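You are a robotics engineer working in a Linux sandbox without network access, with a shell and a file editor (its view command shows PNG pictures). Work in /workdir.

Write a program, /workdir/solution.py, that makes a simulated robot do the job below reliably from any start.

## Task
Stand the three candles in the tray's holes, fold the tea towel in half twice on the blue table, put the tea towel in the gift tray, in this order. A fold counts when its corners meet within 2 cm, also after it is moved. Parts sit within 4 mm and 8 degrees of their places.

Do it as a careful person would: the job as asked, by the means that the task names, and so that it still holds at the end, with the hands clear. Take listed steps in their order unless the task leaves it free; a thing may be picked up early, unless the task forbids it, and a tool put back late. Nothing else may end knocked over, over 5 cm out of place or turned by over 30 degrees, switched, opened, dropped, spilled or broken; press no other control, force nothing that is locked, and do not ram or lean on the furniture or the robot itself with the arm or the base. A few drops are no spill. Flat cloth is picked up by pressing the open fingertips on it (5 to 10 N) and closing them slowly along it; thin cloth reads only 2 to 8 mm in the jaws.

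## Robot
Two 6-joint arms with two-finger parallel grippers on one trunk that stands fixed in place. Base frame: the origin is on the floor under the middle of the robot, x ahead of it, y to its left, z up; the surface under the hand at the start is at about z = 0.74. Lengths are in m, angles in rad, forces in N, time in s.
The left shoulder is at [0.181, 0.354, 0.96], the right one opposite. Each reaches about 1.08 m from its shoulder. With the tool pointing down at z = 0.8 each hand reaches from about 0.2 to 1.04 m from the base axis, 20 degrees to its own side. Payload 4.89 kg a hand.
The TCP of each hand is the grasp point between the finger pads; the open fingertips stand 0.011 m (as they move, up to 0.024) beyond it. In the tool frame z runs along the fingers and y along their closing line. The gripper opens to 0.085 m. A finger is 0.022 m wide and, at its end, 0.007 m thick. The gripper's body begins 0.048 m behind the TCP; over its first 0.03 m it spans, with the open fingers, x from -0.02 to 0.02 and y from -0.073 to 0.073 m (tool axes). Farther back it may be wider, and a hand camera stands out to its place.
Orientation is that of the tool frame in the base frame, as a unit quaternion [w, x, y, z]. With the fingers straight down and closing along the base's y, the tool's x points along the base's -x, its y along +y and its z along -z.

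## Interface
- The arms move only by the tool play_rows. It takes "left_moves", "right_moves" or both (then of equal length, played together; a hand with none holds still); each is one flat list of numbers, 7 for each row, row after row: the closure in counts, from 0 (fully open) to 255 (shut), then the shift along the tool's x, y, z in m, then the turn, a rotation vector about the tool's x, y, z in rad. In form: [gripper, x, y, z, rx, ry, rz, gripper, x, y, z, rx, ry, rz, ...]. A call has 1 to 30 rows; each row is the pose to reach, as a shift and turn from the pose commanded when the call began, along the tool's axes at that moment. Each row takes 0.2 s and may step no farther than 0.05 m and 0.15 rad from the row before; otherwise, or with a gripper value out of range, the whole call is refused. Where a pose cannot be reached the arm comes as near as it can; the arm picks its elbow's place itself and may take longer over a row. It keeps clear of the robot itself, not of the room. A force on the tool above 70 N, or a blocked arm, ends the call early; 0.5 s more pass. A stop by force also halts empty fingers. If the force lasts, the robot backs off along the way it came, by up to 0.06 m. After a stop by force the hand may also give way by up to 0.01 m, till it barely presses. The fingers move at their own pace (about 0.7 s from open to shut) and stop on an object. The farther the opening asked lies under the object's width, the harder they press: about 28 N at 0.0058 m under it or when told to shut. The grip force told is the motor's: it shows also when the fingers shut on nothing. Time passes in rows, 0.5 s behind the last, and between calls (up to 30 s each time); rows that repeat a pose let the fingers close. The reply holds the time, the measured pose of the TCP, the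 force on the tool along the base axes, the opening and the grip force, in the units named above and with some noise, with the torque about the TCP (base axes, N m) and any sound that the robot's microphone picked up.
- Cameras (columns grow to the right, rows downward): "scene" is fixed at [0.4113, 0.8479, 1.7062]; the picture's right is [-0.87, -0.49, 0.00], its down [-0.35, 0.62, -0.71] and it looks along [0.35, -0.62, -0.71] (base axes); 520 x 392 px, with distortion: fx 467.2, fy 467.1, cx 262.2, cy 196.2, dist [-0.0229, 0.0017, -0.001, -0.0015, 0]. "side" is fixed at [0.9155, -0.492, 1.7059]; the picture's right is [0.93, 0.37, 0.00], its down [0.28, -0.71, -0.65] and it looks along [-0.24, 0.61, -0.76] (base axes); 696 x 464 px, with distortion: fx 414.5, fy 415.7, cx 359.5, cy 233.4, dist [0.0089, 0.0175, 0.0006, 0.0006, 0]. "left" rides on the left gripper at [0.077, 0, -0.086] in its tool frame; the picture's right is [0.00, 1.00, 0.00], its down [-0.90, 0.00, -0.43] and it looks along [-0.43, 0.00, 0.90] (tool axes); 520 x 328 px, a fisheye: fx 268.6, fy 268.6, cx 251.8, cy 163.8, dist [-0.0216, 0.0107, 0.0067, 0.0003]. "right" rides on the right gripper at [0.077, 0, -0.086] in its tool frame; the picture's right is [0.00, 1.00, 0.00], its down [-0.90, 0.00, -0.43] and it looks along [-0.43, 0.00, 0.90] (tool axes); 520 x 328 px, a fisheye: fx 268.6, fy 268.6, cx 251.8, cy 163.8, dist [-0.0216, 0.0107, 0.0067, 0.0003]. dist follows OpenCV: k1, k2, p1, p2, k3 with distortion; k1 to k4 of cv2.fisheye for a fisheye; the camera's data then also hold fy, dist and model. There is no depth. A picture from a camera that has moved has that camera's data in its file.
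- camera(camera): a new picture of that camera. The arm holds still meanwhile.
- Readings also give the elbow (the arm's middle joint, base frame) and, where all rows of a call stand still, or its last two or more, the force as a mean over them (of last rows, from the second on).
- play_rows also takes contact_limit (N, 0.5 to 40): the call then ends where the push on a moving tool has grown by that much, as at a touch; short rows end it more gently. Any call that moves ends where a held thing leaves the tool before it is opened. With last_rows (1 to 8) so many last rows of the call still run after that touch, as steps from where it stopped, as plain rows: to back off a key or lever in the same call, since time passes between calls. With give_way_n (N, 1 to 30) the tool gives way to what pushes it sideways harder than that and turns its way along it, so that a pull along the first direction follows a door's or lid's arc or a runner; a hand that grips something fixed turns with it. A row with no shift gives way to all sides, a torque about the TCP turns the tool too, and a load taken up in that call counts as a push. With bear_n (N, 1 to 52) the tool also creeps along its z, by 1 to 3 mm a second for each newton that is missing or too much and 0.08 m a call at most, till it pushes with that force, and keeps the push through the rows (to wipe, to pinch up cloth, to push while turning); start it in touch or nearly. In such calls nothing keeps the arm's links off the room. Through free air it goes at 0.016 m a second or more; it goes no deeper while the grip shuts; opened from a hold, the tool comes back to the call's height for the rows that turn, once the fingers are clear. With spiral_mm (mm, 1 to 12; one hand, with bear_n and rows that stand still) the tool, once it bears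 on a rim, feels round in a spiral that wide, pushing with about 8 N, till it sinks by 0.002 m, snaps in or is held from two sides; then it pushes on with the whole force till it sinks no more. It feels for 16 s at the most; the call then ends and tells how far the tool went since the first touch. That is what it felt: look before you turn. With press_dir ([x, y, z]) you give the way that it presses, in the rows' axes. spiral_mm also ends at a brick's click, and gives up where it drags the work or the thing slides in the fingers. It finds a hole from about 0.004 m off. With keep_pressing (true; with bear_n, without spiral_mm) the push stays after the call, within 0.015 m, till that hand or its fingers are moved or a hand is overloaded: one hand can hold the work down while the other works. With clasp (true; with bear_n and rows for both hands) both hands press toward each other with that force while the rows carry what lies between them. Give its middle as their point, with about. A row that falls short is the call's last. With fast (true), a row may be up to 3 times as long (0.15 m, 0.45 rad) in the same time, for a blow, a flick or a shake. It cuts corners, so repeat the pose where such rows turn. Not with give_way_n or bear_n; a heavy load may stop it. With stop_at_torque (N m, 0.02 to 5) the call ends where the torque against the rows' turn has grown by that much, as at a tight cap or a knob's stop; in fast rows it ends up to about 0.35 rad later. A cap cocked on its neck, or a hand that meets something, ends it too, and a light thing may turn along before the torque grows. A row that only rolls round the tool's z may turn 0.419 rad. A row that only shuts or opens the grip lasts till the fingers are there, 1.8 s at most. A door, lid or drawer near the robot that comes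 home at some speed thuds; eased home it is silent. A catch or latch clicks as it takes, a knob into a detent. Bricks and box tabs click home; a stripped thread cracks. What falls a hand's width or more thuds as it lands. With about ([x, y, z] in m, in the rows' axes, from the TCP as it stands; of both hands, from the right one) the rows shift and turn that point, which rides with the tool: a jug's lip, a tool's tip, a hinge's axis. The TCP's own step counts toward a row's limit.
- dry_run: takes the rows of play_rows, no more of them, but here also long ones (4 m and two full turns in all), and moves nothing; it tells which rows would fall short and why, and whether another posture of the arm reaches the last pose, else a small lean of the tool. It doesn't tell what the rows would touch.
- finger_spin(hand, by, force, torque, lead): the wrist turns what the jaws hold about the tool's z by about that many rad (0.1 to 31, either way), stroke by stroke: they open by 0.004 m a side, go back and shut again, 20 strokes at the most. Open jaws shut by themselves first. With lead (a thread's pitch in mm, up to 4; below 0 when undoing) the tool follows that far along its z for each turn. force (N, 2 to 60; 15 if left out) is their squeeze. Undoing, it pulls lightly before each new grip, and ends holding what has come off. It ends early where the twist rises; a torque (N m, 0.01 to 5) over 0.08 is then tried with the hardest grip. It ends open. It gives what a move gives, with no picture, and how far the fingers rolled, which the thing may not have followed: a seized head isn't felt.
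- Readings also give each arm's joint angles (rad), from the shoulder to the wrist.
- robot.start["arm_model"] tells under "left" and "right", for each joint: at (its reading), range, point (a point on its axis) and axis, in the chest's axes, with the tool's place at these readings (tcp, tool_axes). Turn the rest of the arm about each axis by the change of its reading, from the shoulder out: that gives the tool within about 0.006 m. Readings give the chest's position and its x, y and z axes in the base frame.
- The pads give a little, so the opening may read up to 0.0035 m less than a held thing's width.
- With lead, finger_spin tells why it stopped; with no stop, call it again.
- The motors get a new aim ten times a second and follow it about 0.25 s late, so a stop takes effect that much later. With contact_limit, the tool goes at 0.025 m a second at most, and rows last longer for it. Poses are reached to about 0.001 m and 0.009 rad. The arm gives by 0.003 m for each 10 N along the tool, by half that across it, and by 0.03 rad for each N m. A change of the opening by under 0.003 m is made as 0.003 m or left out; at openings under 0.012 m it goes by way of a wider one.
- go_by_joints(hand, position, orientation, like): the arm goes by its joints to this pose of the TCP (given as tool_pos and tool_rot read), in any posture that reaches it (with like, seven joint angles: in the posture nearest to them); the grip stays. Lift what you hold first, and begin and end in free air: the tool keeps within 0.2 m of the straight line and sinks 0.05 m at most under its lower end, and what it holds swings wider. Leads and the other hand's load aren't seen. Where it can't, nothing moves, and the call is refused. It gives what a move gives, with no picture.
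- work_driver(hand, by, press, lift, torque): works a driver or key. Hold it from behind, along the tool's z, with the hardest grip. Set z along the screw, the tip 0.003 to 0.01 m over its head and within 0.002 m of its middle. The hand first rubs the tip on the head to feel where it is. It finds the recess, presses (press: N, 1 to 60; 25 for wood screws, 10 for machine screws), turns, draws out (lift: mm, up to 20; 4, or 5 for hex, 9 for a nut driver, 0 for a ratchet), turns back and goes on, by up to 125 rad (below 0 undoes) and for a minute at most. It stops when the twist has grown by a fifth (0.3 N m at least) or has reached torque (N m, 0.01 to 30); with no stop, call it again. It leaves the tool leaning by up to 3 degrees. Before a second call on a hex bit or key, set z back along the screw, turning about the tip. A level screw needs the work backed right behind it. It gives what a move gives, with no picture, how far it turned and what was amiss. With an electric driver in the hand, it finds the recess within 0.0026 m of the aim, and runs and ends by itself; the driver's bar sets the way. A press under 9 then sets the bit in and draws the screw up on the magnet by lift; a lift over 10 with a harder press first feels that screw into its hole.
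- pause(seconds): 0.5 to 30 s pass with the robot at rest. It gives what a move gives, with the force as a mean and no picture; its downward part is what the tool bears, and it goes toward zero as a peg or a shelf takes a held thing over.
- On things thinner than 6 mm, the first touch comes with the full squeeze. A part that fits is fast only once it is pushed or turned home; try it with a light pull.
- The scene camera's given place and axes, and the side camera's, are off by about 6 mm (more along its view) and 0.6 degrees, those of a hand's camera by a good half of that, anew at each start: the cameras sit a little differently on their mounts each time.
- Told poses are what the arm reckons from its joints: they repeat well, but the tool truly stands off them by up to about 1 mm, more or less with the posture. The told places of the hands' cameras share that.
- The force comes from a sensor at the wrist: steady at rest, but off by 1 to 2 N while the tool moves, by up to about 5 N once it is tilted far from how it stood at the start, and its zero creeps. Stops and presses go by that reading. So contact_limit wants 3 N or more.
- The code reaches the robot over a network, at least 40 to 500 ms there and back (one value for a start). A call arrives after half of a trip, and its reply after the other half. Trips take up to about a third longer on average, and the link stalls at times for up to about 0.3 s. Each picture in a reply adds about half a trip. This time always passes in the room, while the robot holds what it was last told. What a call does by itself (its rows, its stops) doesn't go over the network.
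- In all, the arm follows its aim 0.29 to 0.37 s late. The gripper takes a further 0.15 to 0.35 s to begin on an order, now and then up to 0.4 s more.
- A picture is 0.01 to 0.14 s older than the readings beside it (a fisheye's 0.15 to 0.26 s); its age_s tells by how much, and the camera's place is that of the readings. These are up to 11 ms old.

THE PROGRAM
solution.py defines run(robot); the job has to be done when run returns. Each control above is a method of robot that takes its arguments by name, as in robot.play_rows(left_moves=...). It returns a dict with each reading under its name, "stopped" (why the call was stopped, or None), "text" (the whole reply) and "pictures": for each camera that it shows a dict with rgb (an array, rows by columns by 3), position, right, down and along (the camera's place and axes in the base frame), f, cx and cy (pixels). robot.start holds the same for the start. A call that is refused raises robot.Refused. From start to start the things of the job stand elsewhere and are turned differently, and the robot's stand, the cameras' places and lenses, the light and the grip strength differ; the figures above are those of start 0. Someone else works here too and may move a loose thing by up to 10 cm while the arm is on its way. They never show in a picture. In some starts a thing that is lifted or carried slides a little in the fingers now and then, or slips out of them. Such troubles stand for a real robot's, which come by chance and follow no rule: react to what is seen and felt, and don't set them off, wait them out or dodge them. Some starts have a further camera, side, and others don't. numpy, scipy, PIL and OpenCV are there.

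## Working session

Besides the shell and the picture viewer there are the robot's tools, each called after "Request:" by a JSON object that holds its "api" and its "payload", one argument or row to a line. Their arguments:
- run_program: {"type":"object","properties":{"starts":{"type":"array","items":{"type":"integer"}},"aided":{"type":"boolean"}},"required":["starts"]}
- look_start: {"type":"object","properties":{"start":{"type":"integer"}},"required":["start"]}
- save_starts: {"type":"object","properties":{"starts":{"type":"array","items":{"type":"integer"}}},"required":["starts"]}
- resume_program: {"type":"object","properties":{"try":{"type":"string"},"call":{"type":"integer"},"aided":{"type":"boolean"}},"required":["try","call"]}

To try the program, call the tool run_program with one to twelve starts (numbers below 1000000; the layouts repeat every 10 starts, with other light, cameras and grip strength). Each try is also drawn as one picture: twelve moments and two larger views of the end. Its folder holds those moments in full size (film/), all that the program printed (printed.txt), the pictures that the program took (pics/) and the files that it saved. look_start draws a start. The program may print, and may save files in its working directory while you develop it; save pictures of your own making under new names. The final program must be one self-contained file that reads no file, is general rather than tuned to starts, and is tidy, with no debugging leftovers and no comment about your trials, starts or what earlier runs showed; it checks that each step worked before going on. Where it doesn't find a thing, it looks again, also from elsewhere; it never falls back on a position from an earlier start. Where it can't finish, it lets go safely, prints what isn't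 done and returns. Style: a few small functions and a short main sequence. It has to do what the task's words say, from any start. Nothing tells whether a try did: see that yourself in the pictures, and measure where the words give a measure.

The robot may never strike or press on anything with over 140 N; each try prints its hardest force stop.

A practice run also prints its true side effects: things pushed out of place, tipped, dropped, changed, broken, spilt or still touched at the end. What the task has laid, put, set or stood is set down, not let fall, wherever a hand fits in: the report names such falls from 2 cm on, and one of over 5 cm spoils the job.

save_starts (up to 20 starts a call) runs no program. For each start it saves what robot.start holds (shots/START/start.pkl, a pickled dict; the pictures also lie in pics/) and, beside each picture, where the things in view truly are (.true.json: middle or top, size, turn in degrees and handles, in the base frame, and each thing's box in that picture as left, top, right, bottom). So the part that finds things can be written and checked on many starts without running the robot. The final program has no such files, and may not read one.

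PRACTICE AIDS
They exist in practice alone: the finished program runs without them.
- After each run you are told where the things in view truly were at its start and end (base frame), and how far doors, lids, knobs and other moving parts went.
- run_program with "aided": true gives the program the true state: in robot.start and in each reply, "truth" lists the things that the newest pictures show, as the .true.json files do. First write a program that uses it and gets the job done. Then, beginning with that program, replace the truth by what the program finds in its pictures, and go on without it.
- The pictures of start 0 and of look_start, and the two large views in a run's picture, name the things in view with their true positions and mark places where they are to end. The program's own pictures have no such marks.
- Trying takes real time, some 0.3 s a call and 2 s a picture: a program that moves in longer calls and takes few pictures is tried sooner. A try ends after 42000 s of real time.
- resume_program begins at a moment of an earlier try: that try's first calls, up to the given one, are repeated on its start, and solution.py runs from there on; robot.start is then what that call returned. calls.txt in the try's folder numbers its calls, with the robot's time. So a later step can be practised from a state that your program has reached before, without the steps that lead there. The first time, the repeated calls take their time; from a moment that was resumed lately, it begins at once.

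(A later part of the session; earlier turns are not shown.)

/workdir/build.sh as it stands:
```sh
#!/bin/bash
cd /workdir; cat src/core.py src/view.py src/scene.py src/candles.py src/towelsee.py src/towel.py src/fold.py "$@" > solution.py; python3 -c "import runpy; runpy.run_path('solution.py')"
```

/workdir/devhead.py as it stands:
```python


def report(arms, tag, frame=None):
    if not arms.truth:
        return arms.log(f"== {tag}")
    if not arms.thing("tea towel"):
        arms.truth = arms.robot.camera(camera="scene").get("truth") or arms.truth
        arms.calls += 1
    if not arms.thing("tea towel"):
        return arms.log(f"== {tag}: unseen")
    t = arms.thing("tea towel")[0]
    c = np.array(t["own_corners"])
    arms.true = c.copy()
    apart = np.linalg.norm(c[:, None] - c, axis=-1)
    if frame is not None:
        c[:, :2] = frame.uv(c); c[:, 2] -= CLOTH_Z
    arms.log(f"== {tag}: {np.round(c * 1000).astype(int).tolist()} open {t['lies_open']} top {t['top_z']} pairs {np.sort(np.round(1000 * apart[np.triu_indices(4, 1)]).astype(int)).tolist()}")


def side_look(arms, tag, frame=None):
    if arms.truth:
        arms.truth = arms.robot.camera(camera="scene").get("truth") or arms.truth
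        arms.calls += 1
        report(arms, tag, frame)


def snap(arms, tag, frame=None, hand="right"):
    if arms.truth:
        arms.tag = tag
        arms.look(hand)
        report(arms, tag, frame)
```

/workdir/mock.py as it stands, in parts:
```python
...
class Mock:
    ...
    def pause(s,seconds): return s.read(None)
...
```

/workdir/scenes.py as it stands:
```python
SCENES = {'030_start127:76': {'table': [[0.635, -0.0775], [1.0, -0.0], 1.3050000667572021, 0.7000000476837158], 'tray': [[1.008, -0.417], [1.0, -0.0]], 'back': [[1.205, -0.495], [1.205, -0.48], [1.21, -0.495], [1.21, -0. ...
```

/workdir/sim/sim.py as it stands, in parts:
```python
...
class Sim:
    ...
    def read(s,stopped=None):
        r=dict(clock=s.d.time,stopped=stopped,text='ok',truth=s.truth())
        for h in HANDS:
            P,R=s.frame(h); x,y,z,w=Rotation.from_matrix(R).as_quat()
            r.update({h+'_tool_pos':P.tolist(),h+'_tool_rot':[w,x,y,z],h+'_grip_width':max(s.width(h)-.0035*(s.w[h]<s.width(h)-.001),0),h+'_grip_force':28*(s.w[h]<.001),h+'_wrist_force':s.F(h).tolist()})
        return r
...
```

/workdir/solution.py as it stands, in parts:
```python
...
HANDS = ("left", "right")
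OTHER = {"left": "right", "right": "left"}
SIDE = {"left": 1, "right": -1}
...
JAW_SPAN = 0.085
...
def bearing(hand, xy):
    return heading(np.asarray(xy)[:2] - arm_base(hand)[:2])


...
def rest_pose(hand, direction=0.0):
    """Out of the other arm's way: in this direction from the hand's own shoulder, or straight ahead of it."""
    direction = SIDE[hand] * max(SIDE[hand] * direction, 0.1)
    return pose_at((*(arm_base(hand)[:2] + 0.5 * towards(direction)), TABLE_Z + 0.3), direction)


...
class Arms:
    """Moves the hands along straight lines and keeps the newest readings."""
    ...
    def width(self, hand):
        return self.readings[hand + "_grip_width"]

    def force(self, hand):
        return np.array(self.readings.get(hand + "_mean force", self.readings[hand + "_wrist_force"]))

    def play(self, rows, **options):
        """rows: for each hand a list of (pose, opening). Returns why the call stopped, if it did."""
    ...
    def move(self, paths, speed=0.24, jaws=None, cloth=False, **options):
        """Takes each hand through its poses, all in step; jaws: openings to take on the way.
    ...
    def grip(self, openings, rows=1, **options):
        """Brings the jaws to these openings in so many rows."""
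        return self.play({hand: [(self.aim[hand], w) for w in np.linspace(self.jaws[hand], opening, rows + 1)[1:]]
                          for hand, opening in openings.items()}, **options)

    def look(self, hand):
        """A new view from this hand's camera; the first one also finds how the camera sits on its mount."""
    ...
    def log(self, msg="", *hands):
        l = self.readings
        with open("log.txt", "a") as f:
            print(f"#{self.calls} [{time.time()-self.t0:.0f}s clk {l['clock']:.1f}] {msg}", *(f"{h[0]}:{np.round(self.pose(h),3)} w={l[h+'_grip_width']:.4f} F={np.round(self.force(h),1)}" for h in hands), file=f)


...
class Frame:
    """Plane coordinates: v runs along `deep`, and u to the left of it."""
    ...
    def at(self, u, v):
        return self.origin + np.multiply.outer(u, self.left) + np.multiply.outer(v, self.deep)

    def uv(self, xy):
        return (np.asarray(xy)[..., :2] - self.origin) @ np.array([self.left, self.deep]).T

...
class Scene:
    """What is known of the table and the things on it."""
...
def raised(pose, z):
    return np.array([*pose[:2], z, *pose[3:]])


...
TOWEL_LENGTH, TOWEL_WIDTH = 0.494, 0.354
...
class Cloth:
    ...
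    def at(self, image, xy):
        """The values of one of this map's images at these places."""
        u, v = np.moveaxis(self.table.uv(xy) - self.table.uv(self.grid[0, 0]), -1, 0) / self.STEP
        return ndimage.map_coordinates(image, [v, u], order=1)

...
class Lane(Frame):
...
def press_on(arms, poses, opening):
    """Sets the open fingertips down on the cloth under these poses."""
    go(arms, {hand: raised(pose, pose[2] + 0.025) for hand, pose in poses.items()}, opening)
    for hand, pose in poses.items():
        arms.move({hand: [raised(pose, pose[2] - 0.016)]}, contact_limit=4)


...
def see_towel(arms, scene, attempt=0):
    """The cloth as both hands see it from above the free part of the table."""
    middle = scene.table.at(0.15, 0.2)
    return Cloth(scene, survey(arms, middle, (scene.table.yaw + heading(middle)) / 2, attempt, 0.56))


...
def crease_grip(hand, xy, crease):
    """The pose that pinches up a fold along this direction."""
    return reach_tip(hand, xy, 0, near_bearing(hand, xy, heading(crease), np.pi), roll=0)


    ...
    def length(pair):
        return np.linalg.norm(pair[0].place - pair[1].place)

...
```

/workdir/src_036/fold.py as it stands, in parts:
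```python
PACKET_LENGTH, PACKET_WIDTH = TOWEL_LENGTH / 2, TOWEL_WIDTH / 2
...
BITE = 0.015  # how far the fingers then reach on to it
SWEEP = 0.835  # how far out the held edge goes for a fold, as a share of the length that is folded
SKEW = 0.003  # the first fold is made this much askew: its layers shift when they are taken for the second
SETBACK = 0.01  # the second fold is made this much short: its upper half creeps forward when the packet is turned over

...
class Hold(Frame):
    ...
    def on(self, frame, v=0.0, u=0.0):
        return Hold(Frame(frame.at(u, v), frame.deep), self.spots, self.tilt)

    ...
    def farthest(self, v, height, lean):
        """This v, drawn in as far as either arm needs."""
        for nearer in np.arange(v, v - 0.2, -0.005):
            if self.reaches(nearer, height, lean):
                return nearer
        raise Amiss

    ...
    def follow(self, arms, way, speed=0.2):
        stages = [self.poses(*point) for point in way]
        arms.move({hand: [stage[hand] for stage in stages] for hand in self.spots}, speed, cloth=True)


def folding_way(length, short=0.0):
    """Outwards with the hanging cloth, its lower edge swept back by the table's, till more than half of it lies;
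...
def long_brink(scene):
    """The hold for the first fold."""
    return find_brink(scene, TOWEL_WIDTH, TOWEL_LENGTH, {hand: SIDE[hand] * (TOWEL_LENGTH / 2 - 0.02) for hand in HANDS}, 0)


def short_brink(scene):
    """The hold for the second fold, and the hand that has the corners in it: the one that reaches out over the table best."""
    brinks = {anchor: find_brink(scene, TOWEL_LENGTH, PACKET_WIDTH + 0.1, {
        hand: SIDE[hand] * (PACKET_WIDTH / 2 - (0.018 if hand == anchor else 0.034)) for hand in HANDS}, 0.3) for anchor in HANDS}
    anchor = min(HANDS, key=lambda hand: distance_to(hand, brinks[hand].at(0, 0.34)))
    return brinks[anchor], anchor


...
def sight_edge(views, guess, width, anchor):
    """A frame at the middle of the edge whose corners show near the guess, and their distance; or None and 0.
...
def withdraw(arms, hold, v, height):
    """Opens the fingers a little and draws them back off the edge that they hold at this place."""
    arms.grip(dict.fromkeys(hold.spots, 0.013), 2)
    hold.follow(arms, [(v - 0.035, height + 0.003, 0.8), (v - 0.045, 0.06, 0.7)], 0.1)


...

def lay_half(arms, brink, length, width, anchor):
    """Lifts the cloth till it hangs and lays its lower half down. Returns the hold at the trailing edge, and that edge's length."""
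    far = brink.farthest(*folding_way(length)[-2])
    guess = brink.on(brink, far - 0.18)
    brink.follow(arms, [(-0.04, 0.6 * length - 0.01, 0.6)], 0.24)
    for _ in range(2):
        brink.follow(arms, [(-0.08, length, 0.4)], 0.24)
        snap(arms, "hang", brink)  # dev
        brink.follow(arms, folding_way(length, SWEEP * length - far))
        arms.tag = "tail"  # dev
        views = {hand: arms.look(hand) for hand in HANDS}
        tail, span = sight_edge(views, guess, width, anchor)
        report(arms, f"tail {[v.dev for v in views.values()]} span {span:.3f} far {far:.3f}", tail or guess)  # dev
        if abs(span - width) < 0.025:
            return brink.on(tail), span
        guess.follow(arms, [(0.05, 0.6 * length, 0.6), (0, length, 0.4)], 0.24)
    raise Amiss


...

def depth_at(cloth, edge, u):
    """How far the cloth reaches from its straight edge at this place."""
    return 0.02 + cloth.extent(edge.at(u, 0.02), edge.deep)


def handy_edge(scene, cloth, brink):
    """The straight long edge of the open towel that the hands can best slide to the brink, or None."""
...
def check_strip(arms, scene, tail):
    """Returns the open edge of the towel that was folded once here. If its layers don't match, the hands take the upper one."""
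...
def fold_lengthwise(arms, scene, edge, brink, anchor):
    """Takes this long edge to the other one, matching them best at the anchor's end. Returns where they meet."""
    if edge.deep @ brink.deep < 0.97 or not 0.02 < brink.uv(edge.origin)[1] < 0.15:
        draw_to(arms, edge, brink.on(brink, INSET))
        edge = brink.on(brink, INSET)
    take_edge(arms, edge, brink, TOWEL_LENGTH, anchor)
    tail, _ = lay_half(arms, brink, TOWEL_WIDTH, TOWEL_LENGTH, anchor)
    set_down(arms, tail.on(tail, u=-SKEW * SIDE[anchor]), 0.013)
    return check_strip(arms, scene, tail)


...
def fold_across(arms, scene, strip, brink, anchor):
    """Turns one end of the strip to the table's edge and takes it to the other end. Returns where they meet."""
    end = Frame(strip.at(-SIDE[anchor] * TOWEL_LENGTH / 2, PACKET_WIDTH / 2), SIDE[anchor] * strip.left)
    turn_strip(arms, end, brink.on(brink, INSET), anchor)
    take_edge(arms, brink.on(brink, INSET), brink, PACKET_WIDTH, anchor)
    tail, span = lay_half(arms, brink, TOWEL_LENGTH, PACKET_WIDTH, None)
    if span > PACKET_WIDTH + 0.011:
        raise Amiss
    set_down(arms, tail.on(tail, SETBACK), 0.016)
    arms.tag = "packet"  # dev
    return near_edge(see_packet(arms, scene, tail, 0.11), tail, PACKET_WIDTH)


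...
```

```bash
cd /workdir && grep -h -o -E 'pinched [0-9.]+' runs/*/log.txt | sort | uniq -c; grep -E 'pinched 0.0(3|4|5)' runs/01[1-9]*/log.txt runs/02*/log.txt | sed -E 's/[lr]:\[[^]]*\]//g' | cut -c1-150 | head -70; head -5 runs/034_start127/calls.txt; head -20 runs/034_start127/log.txt | cut -c1-200; cat scenes.py | cut -c1-300; grep -n "def resumed" -A18 exp*.py old/* 2>/dev/null | head -40
```

```text
    139 pinched 0.04
      2 pinched 0.045
      3 pinched 0.05
     68 pinched 0.055
    641 pinched 0.06
      1 pinched 0.07
     11 pinched 0.075
runs/011_start61/log.txt:#110 [1951s clk 270.3] pinched 0.055  w=0.0031 F=[ 0.1 -0.9  8.4]  w=0.0031 F=[-1.   0.3  7.9]
runs/011_start63/log.txt:#118 [1931s clk 274.9] pinched 0.055  w=0.0029 F=[-0.2 -1.1  7.9]  w=0.0032 F=[0.7 0.8 9. ]
runs/011_start68/log.txt:#187 [2293s clk 419.0] pinched 0.055  w=0.0032 F=[-0.2 -0.2  7.8]  w=0.0032 F=[ 0.4 -0.2  9.5]
runs/013_start74/log.txt:#204 [2424s clk 421.5] pinched 0.055  w=0.0023 F=[0.8 1.  7. ]  w=0.0029 F=[-0.1  0.3  9.7]
runs/013_start75/log.txt:#163 [3459s clk 389.2] pinched 0.055  w=0.0032 F=[-0.1 -0.4  8.2]  w=0.0029 F=[-0.4  1.2  9.6]
runs/013_start76/log.txt:#108 [1792s clk 253.8] pinched 0.055  w=0.0024 F=[-0.9  0.1  7.9]  w=0.0024 F=[-0.2 -0.1  9.6]
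runs/013_start78/log.txt:#154 [2469s clk 359.7] pinched 0.055  w=0.0027 F=[-0.9  0.4  8. ]  w=0.0032 F=[-0.9  0.4  8.9]
runs/013_start79/log.txt:#107 [1742s clk 255.2] pinched 0.055  w=0.0027 F=[-1.7  0.2  8. ]  w=0.0033 F=[-1.4 -0.3  9.5]
runs/013_start80/log.txt:#142 [2659s clk 321.6] pinched 0.055  w=0.0028 F=[-1.3 -0.3  7.8]  w=0.0024 F=[2.2 0.5 7.6]
runs/013_start82/log.txt:#185 [3720s clk 438.7] pinched 0.055  w=0.0029 F=[-2.2 -0.5  8.4]  w=0.0029 F=[-1.5 -0.1 10.1]
runs/013_start90/log.txt:#128 [2037s clk 329.3] pinched 0.055  w=0.0032 F=[-0.6  0.   9.1]  w=0.0029 F=[1.4 0.4 9.5]
runs/014_start79/log.txt:#4 [101s clk 289.9] pinched 0.055  w=0.0036 F=[-0.5 -0.8  8.5]
runs/015_start76/log.txt:#4 [51s clk 285.5] pinched 0.055  w=0.0043 F=[ 0.3 -0.3  9.1]
runs/016_start76/log.txt:#4 [39s clk 285.5] pinched 0.055  w=0.0036 F=[ 0.2 -0.4  9. ]
runs/017_start101/log.txt:#188 [3601s clk 495.7] pinched 0.055  w=0.0055 F=[ 0.6 -0.6  7.7]  w=0.0027 F=[-0.3 -1.2  9.8]
runs/017_start101/log.txt:#200 [3895s clk 529.6] pinched 0.055  w=0.0027 F=[-2.2 -1.7 11.8]
runs/017_start104/log.txt:#132 [1852s clk 284.9] pinched 0.055  w=0.0028 F=[-1.2  0.6  8.5]  w=0.0080 F=[-0.4  0.2  7.3]
runs/017_start104/log.txt:#144 [2030s clk 311.3] pinched 0.055  w=0.0036 F=[-1.  -1.   8.4]
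runs/017_start105/log.txt:#132 [1906s clk 286.4] pinched 0.055  w=0.0032 F=[-1.6 -0.1  8.9]  w=0.0080 F=[ 0.3 -0.4  9.1]
runs/017_start105/log.txt:#144 [2078s clk 310.8] pinched 0.055  w=0.0038 F=[-0.5 -0.8  8.7]
runs/017_start106/log.txt:#177 [3481s clk 456.6] pinched 0.055  w=0.0027 F=[-0.3  0.2 10. ]  w=0.0024 F=[ 0.6 -0.2  9.2]
runs/017_start106/log.txt:#189 [3695s clk 482.7] pinched 0.055  w=0.0039 F=[ 0.3 -0.2  9.1]
runs/017_start107/log.txt:#152 [2943s clk 381.6] pinched 0.055  w=0.0083 F=[-1.4  0.2 10.8]  w=0.0029 F=[-1.4 -0.5  9.1]
runs/017_start107/log.txt:#164 [3174s clk 406.9] pinched 0.055  w=0.0029 F=[-0.3 -0.2  8.7]
runs/017_start110/log.txt:#116 [1775s clk 267.3] pinched 0.055  w=0.0060 F=[ 0.9 -0.5 11.7]  w=0.0027 F=[1.7 0.1 7.5]
runs/017_start110/log.txt:#185 [3598s clk 458.1] pinched 0.055  w=0.0033 F=[ 0.4 -1.6  9.2]  w=0.0033 F=[-0.1  1.7  8.6]
runs/018_start76/log.txt:#4 [68s clk 285.5] pinched 0.055  w=0.0036 F=[ 0.2 -0.4  9.1]
runs/019_start76/log.txt:#4 [47s clk 285.5] pinched 0.055  w=0.0036 F=[ 0.2 -0.4  9. ]
runs/020_start76/log.txt:#4 [60s clk 285.5] pinched 0.055  w=0.0036 F=[ 0.2 -0.4  9. ]
runs/021_start76/log.txt:#4 [73s clk 285.5] pinched 0.055  w=0.0036 F=[ 0.2 -0.4  9.2]
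runs/022_start76/log.txt:#4 [77s clk 285.5] pinched 0.055  w=0.0036 F=[ 0.2 -0.4  9. ]
runs/023_start76/log.txt:#4 [68s clk 285.9] pinched 0.055  w=0.0036 F=[ 0.  -0.4  9.3]
runs/024_start76/log.txt:#4 [66s clk 285.5] pinched 0.055  w=0.0036 F=[ 0.2 -0.4  9. ]
runs/025_start76/log.txt:#4 [56s clk 285.9] pinched 0.055  w=0.0036 F=[ 0.3 -0.4  9. ]
runs/026_start76/log.txt:#4 [68s clk 285.9] pinched 0.055  w=0.0043 F=[ 0.2 -0.1  8.7]
runs/027_start76/log.txt:#4 [58s clk 286.2] pinched 0.055  w=0.0036 F=[0.3 0.1 9.1]
runs/028_start76/log.txt:#4 [89s clk 286.3] pinched 0.055  w=0.0036 F=[0.5 0.3 9.3]
runs/029_start76/log.txt:#4 [65s clk 286.4] pinched 0.055  w=0.0036 F=[0.3 0.1 9.2]
1 2.3 s play_rows
2 2.4 s camera
3 2.8 s camera
4 6.2 s play_rows
5 6.3 s camera
#0 [0s clk 162.5] resumed 030_start127:76
#3 [11s clk 165.4] == s0: [[994, 253, 747], [954, -194, 741], [764, -238, 743], [733, 253, 741]] open 0.8 top 0.763 pairs [195, 261, 449, 492, 499, 542]
#6 [22s clk 169.6] == over [([0.1, -1.7], 0.93, -0.0), ([-0.5, -4.3], 0.93, -3.0)] span 0.495: [[231, 261, 6], [-213, 195, 0], [-246, 2, 2], [246, 1, 0]] open 0.8 top 0.763 pairs [195, 261, 449, 492, 
#10 [77s clk 178.8] slid l:[ 0.669  0.23   0.765 -1.574 -0.     0.003] w=0.0000 F=[ 0.3 -0.1  3.2] r:[ 0.67  -0.225  0.766  1.571  0.003 -0.006] w=0.0000 F=[1.6 0.4 4.4]
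#12 [85s clk 179.8] == jut: [[222, 275, 0], [-220, 278, 0], [-242, -14, 2], [244, -16, -4]] open 0.92 top 0.765 pairs [292, 293, 442, 486, 547, 549]
#14 [97s clk 184.1] under l:[ 0.645  0.23   0.786 -1.57  -0.001  0.896] w=0.0852 F=[-0.2 -2.1  1.4] r:[ 0.646 -0.224  0.786  1.574 -0.003 -0.903] w=0.0852 F=[ 3.1  2.3 -2.1]
#15 [123s clk 187.6] nipped l:[ 0.616  0.23   0.765 -1.566  0.004  0.897] w=0.0015 F=[ 0.  -1.   1.5] r:[ 0.616 -0.225  0.765  1.571  0.    -0.905] w=0.0015 F=[ 3.7  2.1 -1. ]
#16 [125s clk 187.6] == nip: [[222, 275, 0], [-220, 278, 0], [-242, -6, 15], [244, -10, 19]] open 0.91 top 0.765 pairs [285, 286, 442, 486, 543, 546]
#19 [172s clk 191.2] == hang: [[254, -91, 7], [-228, -90, -4], [-241, -83, 348], [244, -86, 355]] open 0.12 top 1.096 pairs [348, 352, 482, 485, 593, 601]
#22 [226s clk 197.4] == tail [([0.3, 23.9], 0.74), ([5.2, 30.6], 0.86)] span 0.489: [[248, 103, 0], [-236, 110, 2], [-242, 149, 92], [243, 146, 99]] open 0.51 top 0.84 pairs [98, 108, 484, 485, 490, 5
#23 [257s clk 200.5] placed l:[ 0.736  0.235  0.772 -1.554  0.005  0.895] w=0.0015 F=[-0.4 -1.9  1.3] r:[ 0.742 -0.219  0.772  1.59  -0.005 -0.903] w=0.0015 F=[ 3.3  2.3 -1.1]
#28 [298s clk 207.8] == strip: [[246, 1, 0], [-243, 5, 0], [-244, 0, 4], [246, 1, 4]] open 0.52 top 0.754 pairs [4, 6, 489, 489, 490, 490]
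#28 [298s clk 207.8] STRIP depths [178, 177, 178, 178, 177, 176] length 0.496 corners [0.99, 0.99, 0.98, 0.95]
#32 [396s clk 222.6] slid r:[ 0.709  0.026  0.768 -0.005  0.375  0.256] w=0.0000 F=[ 2.  -0.5  3.7] l:[ 1.007 -0.022  0.766  0.003  0.681 -0.316] w=0.0000 F=[1.  0.1 4.2]
#36 [416s clk 227.1] == over [([1.7, 2.9], 0.97, -15.0), ([3.9, 1.3], 0.95, -15.0)] span 0.175: [[103, 486, 0], [80, 0, 0], [86, -2, 3], [100, 484, 4]] open 0.51 top 0.754 pairs [5, 7, 484, 486, 486, 
#40 [465s clk 236.1] slid l:[ 0.669  0.08   0.768 -1.575  0.295  0.001] w=0.0000 F=[1.6 0.1 5.2] r:[ 0.67  -0.059  0.768  1.571  0.302 -0.001] w=0.0000 F=[ 0.9 -0.2  2.7]
#42 [474s clk 237.0] == jut: [[99, 476, 0], [80, -17, -4], [86, -20, 2], [97, 473, 3]] open 0.51 top 0.752 pairs [5, 9, 490, 493, 493, 496]
#44 [484s clk 241.1] under l:[ 0.645  0.077  0.789 -1.575  0.299  0.898] w=0.0852 F=[ 0.1 -1.3  2. ] r:[ 0.645 -0.056  0.788  1.571  0.305 -0.893] w=0.0852 F=[ 3.   2.  -1.5]
#45 [523s clk 244.6] nipped l:[ 0.616  0.08   0.767 -1.575  0.299  0.898] w=0.0024 F=[ 0.3 -1.4  3.2] r:[ 0.616 -0.059  0.767  1.574  0.3   -0.902] w=0.0024 F=[ 2.4  2.6 -0.6]
#46 [526s clk 244.6] == nip: [[99, 476, 0], [76, -8, 19], [81, -9, 21], [97, 473, 3]] open 0.5 top 0.767 pairs [5, 5, 482, 483, 485, 486]
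SCENES = {'030_start127:76': {'table': [[0.635, -0.0775], [1.0, -0.0], 1.3050000667572021, 0.7000000476837158], 'tray': [[1.008, -0.417], [1.0, -0.0]], 'back': [[1.205, -0.495], [1.205, -0.48], [1.21, -0.495], [1.21, -0.48], [1.21, 0.36], [1.215, -0.505], [1.215, -0.49], [1.215, -0.475], [1.215, 0.3
```

```bash
cd /workdir && for s in 162 163 169 170 164; do echo "--- $s"; awk '/AMISS/{f=1} f' runs/036_start$s/log.txt | grep -E 'AMISS|share|chosen|pinched|taut|FOLD' | sed -E 's/[lr]:\[[^]]*\]//g; s/F=\[[^]]*\]//g' | cut -c1-130 | head -42; done
```

```text
--- 162
#181 [3321s clk 367.0] AMISS fold_across:1625
#190 [3738s clk 394.3] share 0.35 corners [0.99, 0.86, 0.84, 0.76] straight [-8]
#190 [3738s clk 394.3] chosen l1:0.99/164 r0:0.86/4
#195 [4041s clk 411.6] pinched 0.06  w=0.0048   w=0.0040 
#197 [4176s clk 418.2] taut 0.433 True  w=0.0036   w=0.0032 
#203 [4358s clk 430.8] share 0.40 corners [0.94, 0.7] straight []
#203 [4359s clk 430.8] chosen l3:0.94/118
#207 [4430s clk 443.3] pinched 0.06  w=0.0032 
#214 [4663s clk 464.4] share 0.30 corners [0.95, 0.85, 0.85] straight []
#214 [4663s clk 464.4] chosen l3:0.46/119 r1:0.85/73
#219 [4844s clk 478.8] pinched 0.06  w=0.0120   w=0.0072 
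#221 [4963s clk 484.2] taut 0.382 True  w=0.0048   w=0.0064 
#227 [5145s clk 497.6] share 0.40 corners [0.97, 0.72] straight []
#227 [5146s clk 497.6] chosen l0:0.97/1
#231 [5256s clk 513.7] pinched 0.06  w=0.0027 
#238 [5440s clk 533.0] share 0.37 corners [0.75] straight []
#238 [5440s clk 533.0] chosen l0:0.75/1 r2:0.53/3
#243 [5693s clk 550.3] pinched 0.06  w=0.0032   w=0.0044 
#245 [5795s clk 556.1] taut 0.508 True  w=0.0032   w=0.0024 
--- 163
#235 [5860s clk 552.6] AMISS check_strip:1591 < fold_lengthwise:1602
#237 [5941s clk 558.3] taut 0.452 True  w=0.0041   w=0.0044 
--- 169
#128 [2802s clk 285.3] AMISS check_strip:1591 < fold_lengthwise:1602
#130 [2966s clk 291.9] taut 0.453 True  w=0.0041   w=0.0048 
#136 [3228s clk 307.9] share 0.36 corners [0.96, 0.88, 0.87, 0.87] straight [1, 1, -179, -179]
#136 [3229s clk 307.9] chosen l2:0.96/60
#140 [3362s clk 320.7] pinched 0.06  w=0.0037 
#147 [3735s clk 343.0] share 0.38 corners [0.9, 0.8, 0.78] straight []
#147 [3735s clk 343.0] chosen l2:0.78/102 r3:0.90/8
#152 [4017s clk 360.6] pinched 0.06  w=0.0048   w=0.0030 
#154 [4155s clk 366.8] taut 0.425 True  w=0.0044   w=0.0033 
#160 [4368s clk 380.0] share 0.69 corners [0.99, 0.97, 0.79] straight [-29, -29]
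#160 [4368s clk 380.0] !FOLD anchor left
--- 170
#156 [2976s clk 312.5] AMISS see_packet:1614 < fold_across:1628
#159 [2986s clk 314.9] share 0.28 corners [] straight []
#159 [2987s clk 314.9] chosen l2:1.05/196
#163 [3248s clk 330.9] pinched 0.06  w=0.0049 
#170 [3672s clk 353.0] share 0.27 corners [0.96, 0.75] straight []
#170 [3673s clk 353.0] chosen l0:1.05/139
#174 [3829s clk 363.6] pinched 0.06  w=0.0065 
#181 [4286s clk 384.8] share 0.18 corners [] straight []
#181 [4287s clk 384.8] chosen l1:1.05/128
#185 [4401s clk 395.6] pinched 0.06  w=0.0081 
#192 [4718s clk 416.4] share 0.14 corners [0.81] straight []
#192 [4719s clk 416.4] chosen l1:1.05/34
#196 [4926s clk 431.1] pinched 0.06  w=0.0065 
#203 [5196s clk 452.0] share 0.28 corners [0.95, 0.91] straight []
#203 [5197s clk 452.0] chosen l3:1.05/125
#207 [5384s clk 469.0] pinched 0.06  w=0.0041 
#215 [5742s clk 492.1] share 0.23 corners [0.78] straight []
#215 [5743s clk 492.1] chosen l3:1.05/55
#219 [5944s clk 507.4] pinched 0.06  w=0.0049 
#226 [6209s clk 528.5] share 0.26 corners [0.91, 0.84, 0.83] straight []
#226 [6210s clk 528.5] chosen l1:1.05/35
#230 [6317s clk 539.1] pinched 0.06  w=0.0124 
#237 [6498s clk 558.9] share 0.39 corners [0.73, 0.73, 0.71] straight []
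#237 [6498s clk 558.9] chosen l2:0.73/25 r0:0.71/14
#242 [6607s clk 575.4] pinched 0.06  w=0.0027   w=0.0019 
#244 [6662s clk 582.2] taut 0.547 True  w=0.0024   w=0.0019 
--- 164
#173 [4697s clk 459.0] AMISS take_edge:1520 < fold_across:1622
#176 [4712s clk 464.2] share 0.48 corners [0.96, 0.81] straight []
#176 [4712s clk 464.2] chosen l0:0.96/174
#180 [4884s clk 482.7] pinched 0.06  w=0.0035 
#187 [5145s clk 503.9] share 0.45 corners [1.0] straight []
#187 [5145s clk 503.9] chosen EL0:1.00/6 r2:0.46/142
#192 [5284s clk 523.5] pinched 0.06  w=0.0040   w=0.0029 
#194 [5403s clk 531.0] taut 0.453 True  w=0.0040   w=0.0029 
#200 [5609s clk 545.3] share 0.47 corners [0.93, 0.93, 0.73, 0.72] straight [-20, -180, -20]
#200 [5609s clk 545.3] chosen El0:0.72/3 R1:0.93/2
#205 [5865s clk 565.1] pinched 0.06  w=0.0079   w=0.0064 
#207 [5951s clk 571.3] taut 0.422 True  w=0.0077   w=0.0029 
```

```bash
cd /workdir && grep -rn "def resumed" --include=*.py . | head; grep -n "def resumed" -A22 runs/034_start127/*.py 2>/dev/null | head -40; ls runs/034_start127; python3 -c "
exec(open('scenes.py').read()); s=SCENES['030_start127:76']; print({k:v for k,v in s.items() if k!='back'})"; cat mock6.py | head -120
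```

```text
./runs/030_start126/solution.py:1545:def resumed(robot):
./runs/017_start111/solution.py:1516:def resumed(robot):
./runs/033_start127/solution.py:1604:def resumed(robot):
./runs/014_start79/solution.py:1322:def resumed(robot):
./runs/030_start131/solution.py:1545:def resumed(robot):
./runs/035_start148/solution.py:1678:def resumed(robot):
./runs/034_start127/solution.py:1618:def resumed(robot):
./runs/017_start107/solution.py:1516:def resumed(robot):
./runs/020_start76/solution.py:1517:def resumed(robot):
./runs/025_start76/solution.py:1533:def resumed(robot):
1618:def resumed(robot):
1619-    robot.start = {**robot.pause(seconds=0.5), "pictures": {}}
1620-    arms = Arms(robot)
1621-    here = arms.pose("right")
1622-    key = min(SCENES, key=lambda k: np.linalg.norm(np.array(SCENES[k]["right"]) - here[:3]) + abs(SCENES[k]["clock"] - arms.readings["clock"]))
1623-    p = SCENES[key]
1624-    table = Frame(*p["table"][:2]); table.length, table.depth = p["table"][2:]
1625-    scene = Scene(table, Frame(*p["tray"]))
1626-    scene.fixtures = spatial.KDTree(np.array(p["back"] + [(9, 9)]))
1627-    arms.rest = {hand: rest_pose(hand, bearing(hand, table.at(SIDE[hand] * table.length / 2, 0))) for hand in HANDS}
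1628-    back = np.array(p["back"])
1629-    pickle.dump(dict(table=vars(scene.table), tray=vars(scene.tray), back=back), open("scene.pkl", "wb"))
1630-    arms.log(f"resumed {key}")
1631-    return arms, scene, p
1632-
1633-
1634-
1635-def snap(arms, tag, frame=None, hand="right"):
1636-    arms.tag = tag
1637-    arms.look(hand)
1638-    if not arms.thing("tea towel"):
1639-        side_look(arms, tag, frame)
1640-    else:
calls.txt
film
film.png
log.txt
pics
printed.txt
scene.pkl
solution.py
views.pkl
{'table': [[0.635, -0.0775], [1.0, -0.0], 1.3050000667572021, 0.7000000476837158], 'tray': [[1.008, -0.417], [1.0, -0.0]], 'clock': 162.0, 'right': [0, 0, 0], 'edge': None}
import sys, os, re, time, numpy as np
sys.path.insert(0,'/workdir')
import mock
from mock import D, Mock
def direct(d):
    os.chdir('/workdir'); S={}; exec(open('solution.py').read(),S)
    M=[(c,tc) for t,c,tc,sc in D['maps'](d,'s0$')]; sc=D['load_scene'](d)
    os.makedirs('/tmp/mock'+d,exist_ok=True); os.chdir('/tmp/mock'+d)
    for f in os.listdir('.'): os.remove(f)
    robot=Mock(S,M); arms=S['Arms'](robot)
    arms.rest={h:S['rest_pose'](h,S['bearing'](h,sc.table.at(S['SIDE'][h]*sc.table.length/2,0))) for h in S['HANDS']}
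    arms.mount={h:np.zeros(3) for h in S['HANDS']}
    scene=S['Scene'](sc.table,sc.tray); scene.fixtures=sc.fixtures; F=S['Frame']; T=scene.table
    real=S['sight_edge']; spans=[0.47,0.494,0.177,0.177]
    def fake(views,guess,w,a):
        real(views,guess,w,a); return F(guess.origin,guess.deep),spans.pop(0)
    S['sight_edge']=fake; S['mend_brink']=lambda *a:None; S['sight_holes']=lambda *a:[]
    real_nip=S['nip']; notes=[]
    def nip(arms,b):
        real_nip(arms,b); notes.append('nip'+str([round(abs(float(arms.aim[h][5])),1) for h in b.spots])); arms.readings['right_grip_width']=0.005
    S['nip']=nip
    real_w=S['withdraw']
    def wd(arms,hold,v,h):
        notes.append('down v %.2f '%T.uv(hold.origin)[1]+str([round(abs(float(arms.aim[k][5])),1) for k in hold.spots])+' wz %.3f'%(arms.aim['right'][2]-0.242*S['axes'](arms.aim['right'])[2,2])); real_w(arms,hold,v,h)
    S['withdraw']=wd
    real_cs,real_sp=S['check_strip'],S['see_packet']
    def cs(arms,scene,tail):
        try: real_cs(arms,scene,tail)
        except S['Amiss']: pass
        return tail
    class Fake:
        points=sc.tray.at(np.zeros(3),np.full(3,-0.2))
    def sp(arms,scene,f,v):
        try: real_sp(arms,scene,f,v)
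        except S['Amiss']: pass
        return Fake
    S['check_strip']=cs; S['see_packet']=sp; S['near_edge']=lambda c,g,w:g
    t=time.process_time()
    first=S['long_brink'](scene); t1=time.process_time(); second,anchor=S['short_brink'](scene); t2=time.process_time()
    print(d,'first u %.2f second u %.2f'%(T.uv(first.origin)[0],T.uv(second.origin)[0]),anchor,'far',[round(float(b.farthest(*S['folding_way'](L)[-2])),3) for b,L in ((first,.354),(second,.494))],'cpu %.1f %.1f'%(t1-t,t2-t1))
    edge=F(first.at(0.05,0.1),S['towards'](first.yaw+0.3))
    strip=S['fold_lengthwise'](arms,scene,edge,first,S['OTHER'][anchor]); c1=robot.clock
    end=S['fold_across'](arms,scene,strip,second,anchor); c2=robot.clock
    S['put_in_tray'](arms,scene,end,second,anchor)
    print('   bad',robot.bad,'gap',round(float(robot.gap),2),'clock',round(c1),round(c2),round(robot.clock),'cpu',round(time.process_time()-t),notes)
    # recoveries
    robot.gap=9; spans[:]=[0.177,0.195]
    try: S['fold_across'](arms,scene,strip,second,anchor)
    except S['Amiss']: a=S['lay_out'](arms,scene,anchor)
    S['pinch'](arms,{h:S['crease_grip'](h,strip.at(S['SIDE'][h]*0.22,0.055),strip.left) for h in S['HANDS']},0.06); b=S['lay_out'](arms,scene,anchor)
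    spans[:]=[0.49,0,0]
    try: S['fold_lengthwise'](arms,scene,edge,first,S['OTHER'][anchor])
    except S['Amiss']: c=S['lay_out'](arms,scene,anchor)
    print('   recover bad',robot.bad,'gap',round(float(robot.gap),2),len(a),len(b),len(c))
for d in sys.argv[1:]: direct(d)
```

```bash
cd /workdir && python3 - <<'EOF'
import re
p='src/fold.py'; s=open(p).read()
s=s.replace("SETBACK = 0.01  #","SETBACK = 0.018  #")
old=s[s.index("def lay_half("):s.index("def depth_at(")]
new='''def sight_tail(arms, guess, width, anchor):
    """The hold at the edge that trails under the held one, and that edge's length; None and 0 unless it shows whole."""
    arms.tag = "tail"  # dev
    views = {hand: arms.look(hand) for hand in HANDS}
    tail, span = sight_edge(views, guess, width, anchor)
    report(arms, f"tail {[v.dev for v in views.values()]} span {span:.3f}", tail or guess)  # dev
    return (guess.on(tail), span) if abs(span - width) < 0.025 else (None, 0)


def lay_half(arms, brink, length, width, anchor):
    """Lifts the cloth till it hangs and lays its lower half down. Returns the hold at the trailing edge, and that edge's length."""
    far = brink.farthest(*folding_way(length)[-2])
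    guess = brink.on(brink, far - 0.18)
    brink.follow(arms, [(-0.04, 0.6 * length - 0.01, 0.6)], 0.24)
    for _ in range(2):
        brink.follow(arms, [(-0.08, length, 0.4)], 0.24)
        brink.follow(arms, folding_way(length, SWEEP * length - far))
        tail, span = sight_tail(arms, guess, width, anchor)
        if tail:
            return tail, span
        guess.follow(arms, [(0.05, 0.6 * length, 0.6), (0, length, 0.4)], 0.24)
    raise Amiss


def set_down(arms, tail, width, anchor, shift, height):
    """Draws the upper half back while it is clear of the lower one, and follows the trailing edge if that slides along.
    Then lays the held edge on it, shifted by this v and u, and returns where it lies."""
    for _ in range(3):
        tail.on(tail, *shift).follow(arms, [(BITE + 0.024, 0.055, 0.6), (BITE + 0.015, 0.042, 0.7)], 0.12)
        before, tail = tail, sight_tail(arms, tail, width, anchor)[0] or tail
        if np.abs(before.uv(tail.at(np.array([-width, width]) / 2, 0))[:, 1]).max() < 0.004:
            break
    place = tail.on(tail, *shift)
    place.follow(arms, [(BITE, height, 0.8)], 0.12)
    arms.log("placed", *HANDS)  # dev
    withdraw(arms, place, BITE, height)
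    return tail


'''
s=s.replace(old,new)
s=s.replace('''    set_down(arms, tail.on(tail, u=-SKEW * SIDE[anchor]), 0.013)
    return check_strip(arms, scene, tail)''','''    return check_strip(arms, scene, set_down(arms, tail, TOWEL_LENGTH, anchor, (0, -SKEW * SIDE[anchor]), 0.013))''')
s=s.replace('''    set_down(arms, tail.on(tail, SETBACK), 0.016)
''','''    tail = set_down(arms, tail, PACKET_WIDTH, None, (SETBACK, 0.002 * SIDE[anchor]), 0.016)
''')
open(p,'w').write(s)
EOF
cat > exp_r13.py <<'EOF'


def resumed(robot):
    robot.start = {**robot.pause(seconds=0.5), "pictures": {}}
    arms = Arms(robot)
    p, = SCENES.values()
    table = Frame(*p["table"][:2]); table.length, table.depth = p["table"][2:]
    scene = Scene(table, Frame(*p["tray"]))
    scene.fixtures = spatial.KDTree(np.array(p["back"] + [(9, 9)]))
    arms.rest = {hand: rest_pose(hand, bearing(hand, table.at(SIDE[hand] * table.length / 2, 0))) for hand in HANDS}
    pickle.dump(dict(table=vars(scene.table), tray=vars(scene.tray), back=np.array(p["back"])), open("scene.pkl", "wb"))
    return arms, scene


def trial(arms, edge, u, v, opening, rise, angle, climb):
    poses = {h: crease_grip(h, edge.at(SIDE[h] * u, v), edge.left * np.cos(angle) + SIDE[h] * edge.deep * np.sin(angle)) for h in HANDS}
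    press_on(arms, poses, opening)
    arms.move({h: [raised(arms.aim[h], arms.aim[h][2] - 0.0015)] for h in HANDS})
    base = dict(arms.aim)
    f0 = [round(float(arms.force(h)[2]), 1) for h in HANDS]
    arms.play({h: [(raised(base[h], base[h][2] + share ** 2 * rise), (1 - share) * opening) for share in (1 / 3, 2 / 3, 1)] for h in HANDS})
    ws = lambda: [round(1000 * arms.width(h), 1) for h in HANDS]
    arms.grip(dict.fromkeys(HANDS, 0))
    msg = f"TRIAL u {u} v {v} open {opening} rise {rise} angle {angle:.2f}: f0 {f0} f1 {[round(float(arms.force(h)[2]), 1) for h in HANDS]} w {ws()}"
    z = rise
    for k in range(climb):
        z += 0.008 if k == 0 else 0.006
        arms.play({h: [(arms.aim[h], 0.014), (raised(base[h], base[h][2] + z), 0.014), (raised(base[h], base[h][2] + z), 0)] for h in HANDS})
        msg += f" | z {z:.3f} w {ws()}"
    arms.move({h: [raised(base[h], base[h][2] + z + 0.04)] for h in HANDS}, cloth=True)
    arms.log(msg + f" lifted {ws()}")
    snap(arms, "trial", edge)
    arms.move({h: [raised(base[h], base[h][2] + 0.002)] for h in HANDS}, cloth=True)
    arms.play({h: [(raised(base[h], base[h][2] + 0.001 - 0.003 * share), share * (opening + 0.006)) for share in (0.5, 1)] for h in HANDS})
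    arms.move({h: [raised(base[h], base[h][2] + 0.05)] for h in HANDS}, cloth=True)


def quick_go(arms, goals, opening=JAW_SPAN):
    arms.move({h: [p] for h, p in goals.items()}, jaws=dict.fromkeys(goals, opening))


def run(robot):
    global go
    arms, scene = resumed(robot)
    first, (second, anchor) = long_brink(scene), short_brink(scene)
    cloth = see_towel(arms, scene)
    edge = handy_edge(scene, cloth, first)
    strip = fold_lengthwise(arms, scene, edge, first, OTHER[anchor])
    A, B, C, D = (0.215, 0.045), (0.125, 0.045), (0.2, 0.115), (0.115, 0.115)
    q = np.pi / 4
    slow_go = go
    for k, (place, opening, rise, angle, climb) in enumerate([
            (A, 0.04, 0, 0, 0), (B, 0.06, 0.01, 0, 0), (C, 0.04, 0, 2 * q, 0), (D, 0.03, 0, 0, 0),
            (A, 0.045, 0, q, 0), (B, 0.06, 0, 0, 3), (C, 0.045, 0, -q, 0), (D, 0.06, 0.01, 2 * q, 0),
            (A, 0.06, 0.01, q, 0), (B, 0.03, 0, 2 * q, 0), (D, 0.06, 0, 2 * q, 3), (A, 0.06, 0, q, 3)]):
        trial(arms, strip, *place, opening, rise, angle, climb)
        go = quick_go
    go = slow_go
    arms.tag = "s1"
    see_towel(arms, scene)
EOF
./build.sh scenes.py devhead.py exp_r13.py && python3 - <<'EOF'
# quick mock of the experiment
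import sys, os, numpy as np
sys.path.insert(0,'/workdir')
from mock import D, Mock
d='030_start127'
os.chdir('/workdir'); S={}; exec(open('solution.py').read(),S)
M=[(c,tc) for t,c,tc,sc in D['maps'](d,'s0$')]; sc=D['load_scene'](d)
os.makedirs('/tmp/mockx',exist_ok=True); os.chdir('/tmp/mockx')
for f in os.listdir('.'): os.remove(f)
robot=Mock(S,M); arms=S['Arms'](robot)
arms.rest={h:S['rest_pose'](h,S['bearing'](h,sc.table.at(S['SIDE'][h]*sc.table.length/2,0))) for h in S['HANDS']}
arms.mount={h:np.zeros(3) for h in S['HANDS']}
scene=S['Scene'](sc.table,sc.tray); scene.fixtures=sc.fixtures; F=S['Frame']
S['resumed']=lambda r:(arms,scene)
real=S['sight_edge']
def fake(views,guess,w,a):
    real(views,guess,w,a); return F(guess.origin,guess.deep),w
S['sight_edge']=fake; S['mend_brink']=lambda *a:None
S['handy_edge']=lambda s,c,b:F(b.at(0.02,0.1),b.deep); S['check_strip']=lambda a,s,t:t
S['run'](robot); print(robot.bad,robot.gap,robot.clock)
os.system('grep TRIAL log.txt | cut -c1-200')
EOF
```

```text
#33 [1s clk 43.8] TRIAL u 0.215 v 0.045 open 0.04 rise 0 angle 0.00: f0 [0.0, 0.0] f1 [0.0, 0.0] w [3.0, 3.0] lifted [3.0, 3.0]
#44 [1s clk 54.8] TRIAL u 0.125 v 0.045 open 0.06 rise 0.01 angle 0.00: f0 [0.0, 0.0] f1 [0.0, 0.0] w [3.0, 3.0] lifted [3.0, 3.0]
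#55 [1s clk 67.6] TRIAL u 0.2 v 0.115 open 0.04 rise 0 angle 1.57: f0 [0.0, 0.0] f1 [0.0, 0.0] w [3.0, 3.0] lifted [3.0, 3.0]
#66 [1s clk 80.4] TRIAL u 0.115 v 0.115 open 0.03 rise 0 angle 0.00: f0 [0.0, 0.0] f1 [0.0, 0.0] w [3.0, 3.0] lifted [3.0, 3.0]
#77 [1s clk 94.4] TRIAL u 0.215 v 0.045 open 0.045 rise 0 angle 0.79: f0 [0.0, 0.0] f1 [0.0, 0.0] w [3.0, 3.0] lifted [3.0, 3.0]
#91 [1s clk 112.6] TRIAL u 0.125 v 0.045 open 0.06 rise 0 angle 0.00: f0 [0.0, 0.0] f1 [0.0, 0.0] w [3.0, 3.0] | z 0.008 w [3.0, 3.0] | z 0.014 w [3.0, 3.0] | z 0.020 w [3.0, 3.0] lifted [3.0, 3.0]
#102 [1s clk 124.6] TRIAL u 0.2 v 0.115 open 0.045 rise 0 angle -0.79: f0 [0.0, 0.0] f1 [0.0, 0.0] w [3.0, 3.0] lifted [3.0, 3.0]
#113 [1s clk 136.4] TRIAL u 0.115 v 0.115 open 0.06 rise 0.01 angle 1.57: f0 [0.0, 0.0] f1 [0.0, 0.0] w [3.0, 3.0] lifted [3.0, 3.0]
#124 [1s clk 148.2] TRIAL u 0.215 v 0.045 open 0.06 rise 0.01 angle 0.79: f0 [0.0, 0.0] f1 [0.0, 0.0] w [3.0, 3.0] lifted [3.0, 3.0]
#135 [2s clk 160.0] TRIAL u 0.125 v 0.045 open 0.03 rise 0 angle 1.57: f0 [0.0, 0.0] f1 [0.0, 0.0] w [3.0, 3.0] lifted [3.0, 3.0]
#149 [2s clk 175.2] TRIAL u 0.115 v 0.115 open 0.06 rise 0 angle 1.57: f0 [0.0, 0.0] f1 [0.0, 0.0] w [3.0, 3.0] | z 0.008 w [3.0, 3.0] | z 0.014 w [3.0, 3.0] | z 0.020 w [3.0, 3.0] lifted [3.0, 3.0]
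#163 [2s clk 191.4] TRIAL u 0.215 v 0.045 open 0.06 rise 0 angle 0.79: f0 [0.0, 0.0] f1 [0.0, 0.0] w [3.0, 3.0] | z 0.008 w [3.0, 3.0] | z 0.014 w [3.0, 3.0] | z 0.020 w [3.0, 3.0] lifted [3.0, 3.0]
0 0.22999999999999998 197.79999999999956
```

Request:
{"api": "resume_program", "payload": {
  "try": "030_start127",
  "call": 76,
  "aided": true
}}

```text
start 127: the program crashed; ended at 163 s after 1 calls; force stops 0; side effects: none; picture: runs/037_start127/film.png
truly, at the start (base frame, m): amber candle middle [0.839, 0.218, 0.775], turned 136.0 degrees; amber candle middle [0.713, 0.262, 0.775], turned 138.0 degrees; amber candle middle [0.827, 0.316, 0.775], turned -84.0 degrees; tea towel middle [0.836, 0.011, 0.764], its own corners [[0.957, 0.085, 0.741], [0.861, -0.041, 0.741], [0.731, -0.012, 0.741], [0.823, 0.062, 0.79]], 23% lying open; blue table top [0.98, -0.08, 0.74], turned -90.0 degrees; gift tray top [0.825, -0.415, 0.745], turned -90.0 degrees; gift tray middle [0.865, -0.415, 0.76], turned -90.0 degrees
truly, at the end (base frame, m): amber candle middle [1.012, -0.414, 0.78], turned 98.0 degrees; amber candle middle [1.011, -0.488, 0.78], turned 92.0 degrees; amber candle middle [1.01, -0.341, 0.78], turned -137.0 degrees; tea towel middle [0.907, 0.024, 0.742], its own corners [[0.994, 0.253, 0.747], [0.954, -0.194, 0.741], [0.764, -0.238, 0.743], [0.733, 0.253, 0.741]], 80% lying open; blue table top [0.98, -0.08, 0.74], turned -90.0 degrees; gift tray top [0.826, -0.414, 0.745], turned -90.0 degrees; gift tray middle [0.866, -0.414, 0.76], turned -90.0 degrees; ribbon spool middle [1.236, 0.359, 0.75], turned -88.0 degrees; gift box middle [1.234, 0.475, 0.758], turned -89.0 degrees; ribbon spool middle [1.232, -0.488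, 0.75], turned -95.0 degrees
Traceback (most recent call last):
  File "solution.py", line 1738, in run
    arms, scene = resumed(robot)
                  ~~~~~~~^^^^^^^
  File "solution.py", line 1700, in resumed
    p, = SCENES.values()
    ^^
ValueError: too many values to unpack (expected 1)
```

```bash
cd /workdir && sed -i 's/p, = SCENES.values()/p = SCENES["030_start127:76"]/' exp_r13.py && ./build.sh scenes.py devhead.py exp_r13.py
```

```text
(no output)
```

Request:
{"api": "resume_program", "payload": {
  "try": "030_start127",
  "call": 76,
  "aided": true
}}

```text
start 127: the program ran to its end; ended at 494 s after 176 calls; force stops 1, the hardest at 124 N; side effects: none; picture: runs/038_start127/film.png
truly, at the start (base frame, m): amber candle middle [0.839, 0.218, 0.775], turned 136.0 degrees; amber candle middle [0.713, 0.262, 0.775], turned 138.0 degrees; amber candle middle [0.827, 0.316, 0.775], turned -84.0 degrees; tea towel middle [0.836, 0.011, 0.764], its own corners [[0.957, 0.085, 0.741], [0.861, -0.041, 0.741], [0.731, -0.012, 0.741], [0.823, 0.062, 0.79]], 23% lying open; blue table top [0.98, -0.08, 0.74], turned -90.0 degrees; gift tray top [0.825, -0.415, 0.745], turned -90.0 degrees; gift tray middle [0.865, -0.415, 0.76], turned -90.0 degrees
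truly, at the end (base frame, m): amber candle middle [1.012, -0.414, 0.78], turned 98.0 degrees; amber candle middle [1.011, -0.488, 0.78], turned 92.0 degrees; amber candle middle [1.01, -0.341, 0.78], turned -137.0 degrees; tea towel middle [0.809, 0.005, 0.745], its own corners [[0.726, 0.192, 0.741], [0.753, -0.214, 0.741], [0.751, -0.231, 0.743], [0.733, 0.238, 0.741]], 45% lying open; blue table top [0.98, -0.08, 0.74], turned -90.0 degrees; gift tray top [0.826, -0.414, 0.745], turned -90.0 degrees
```

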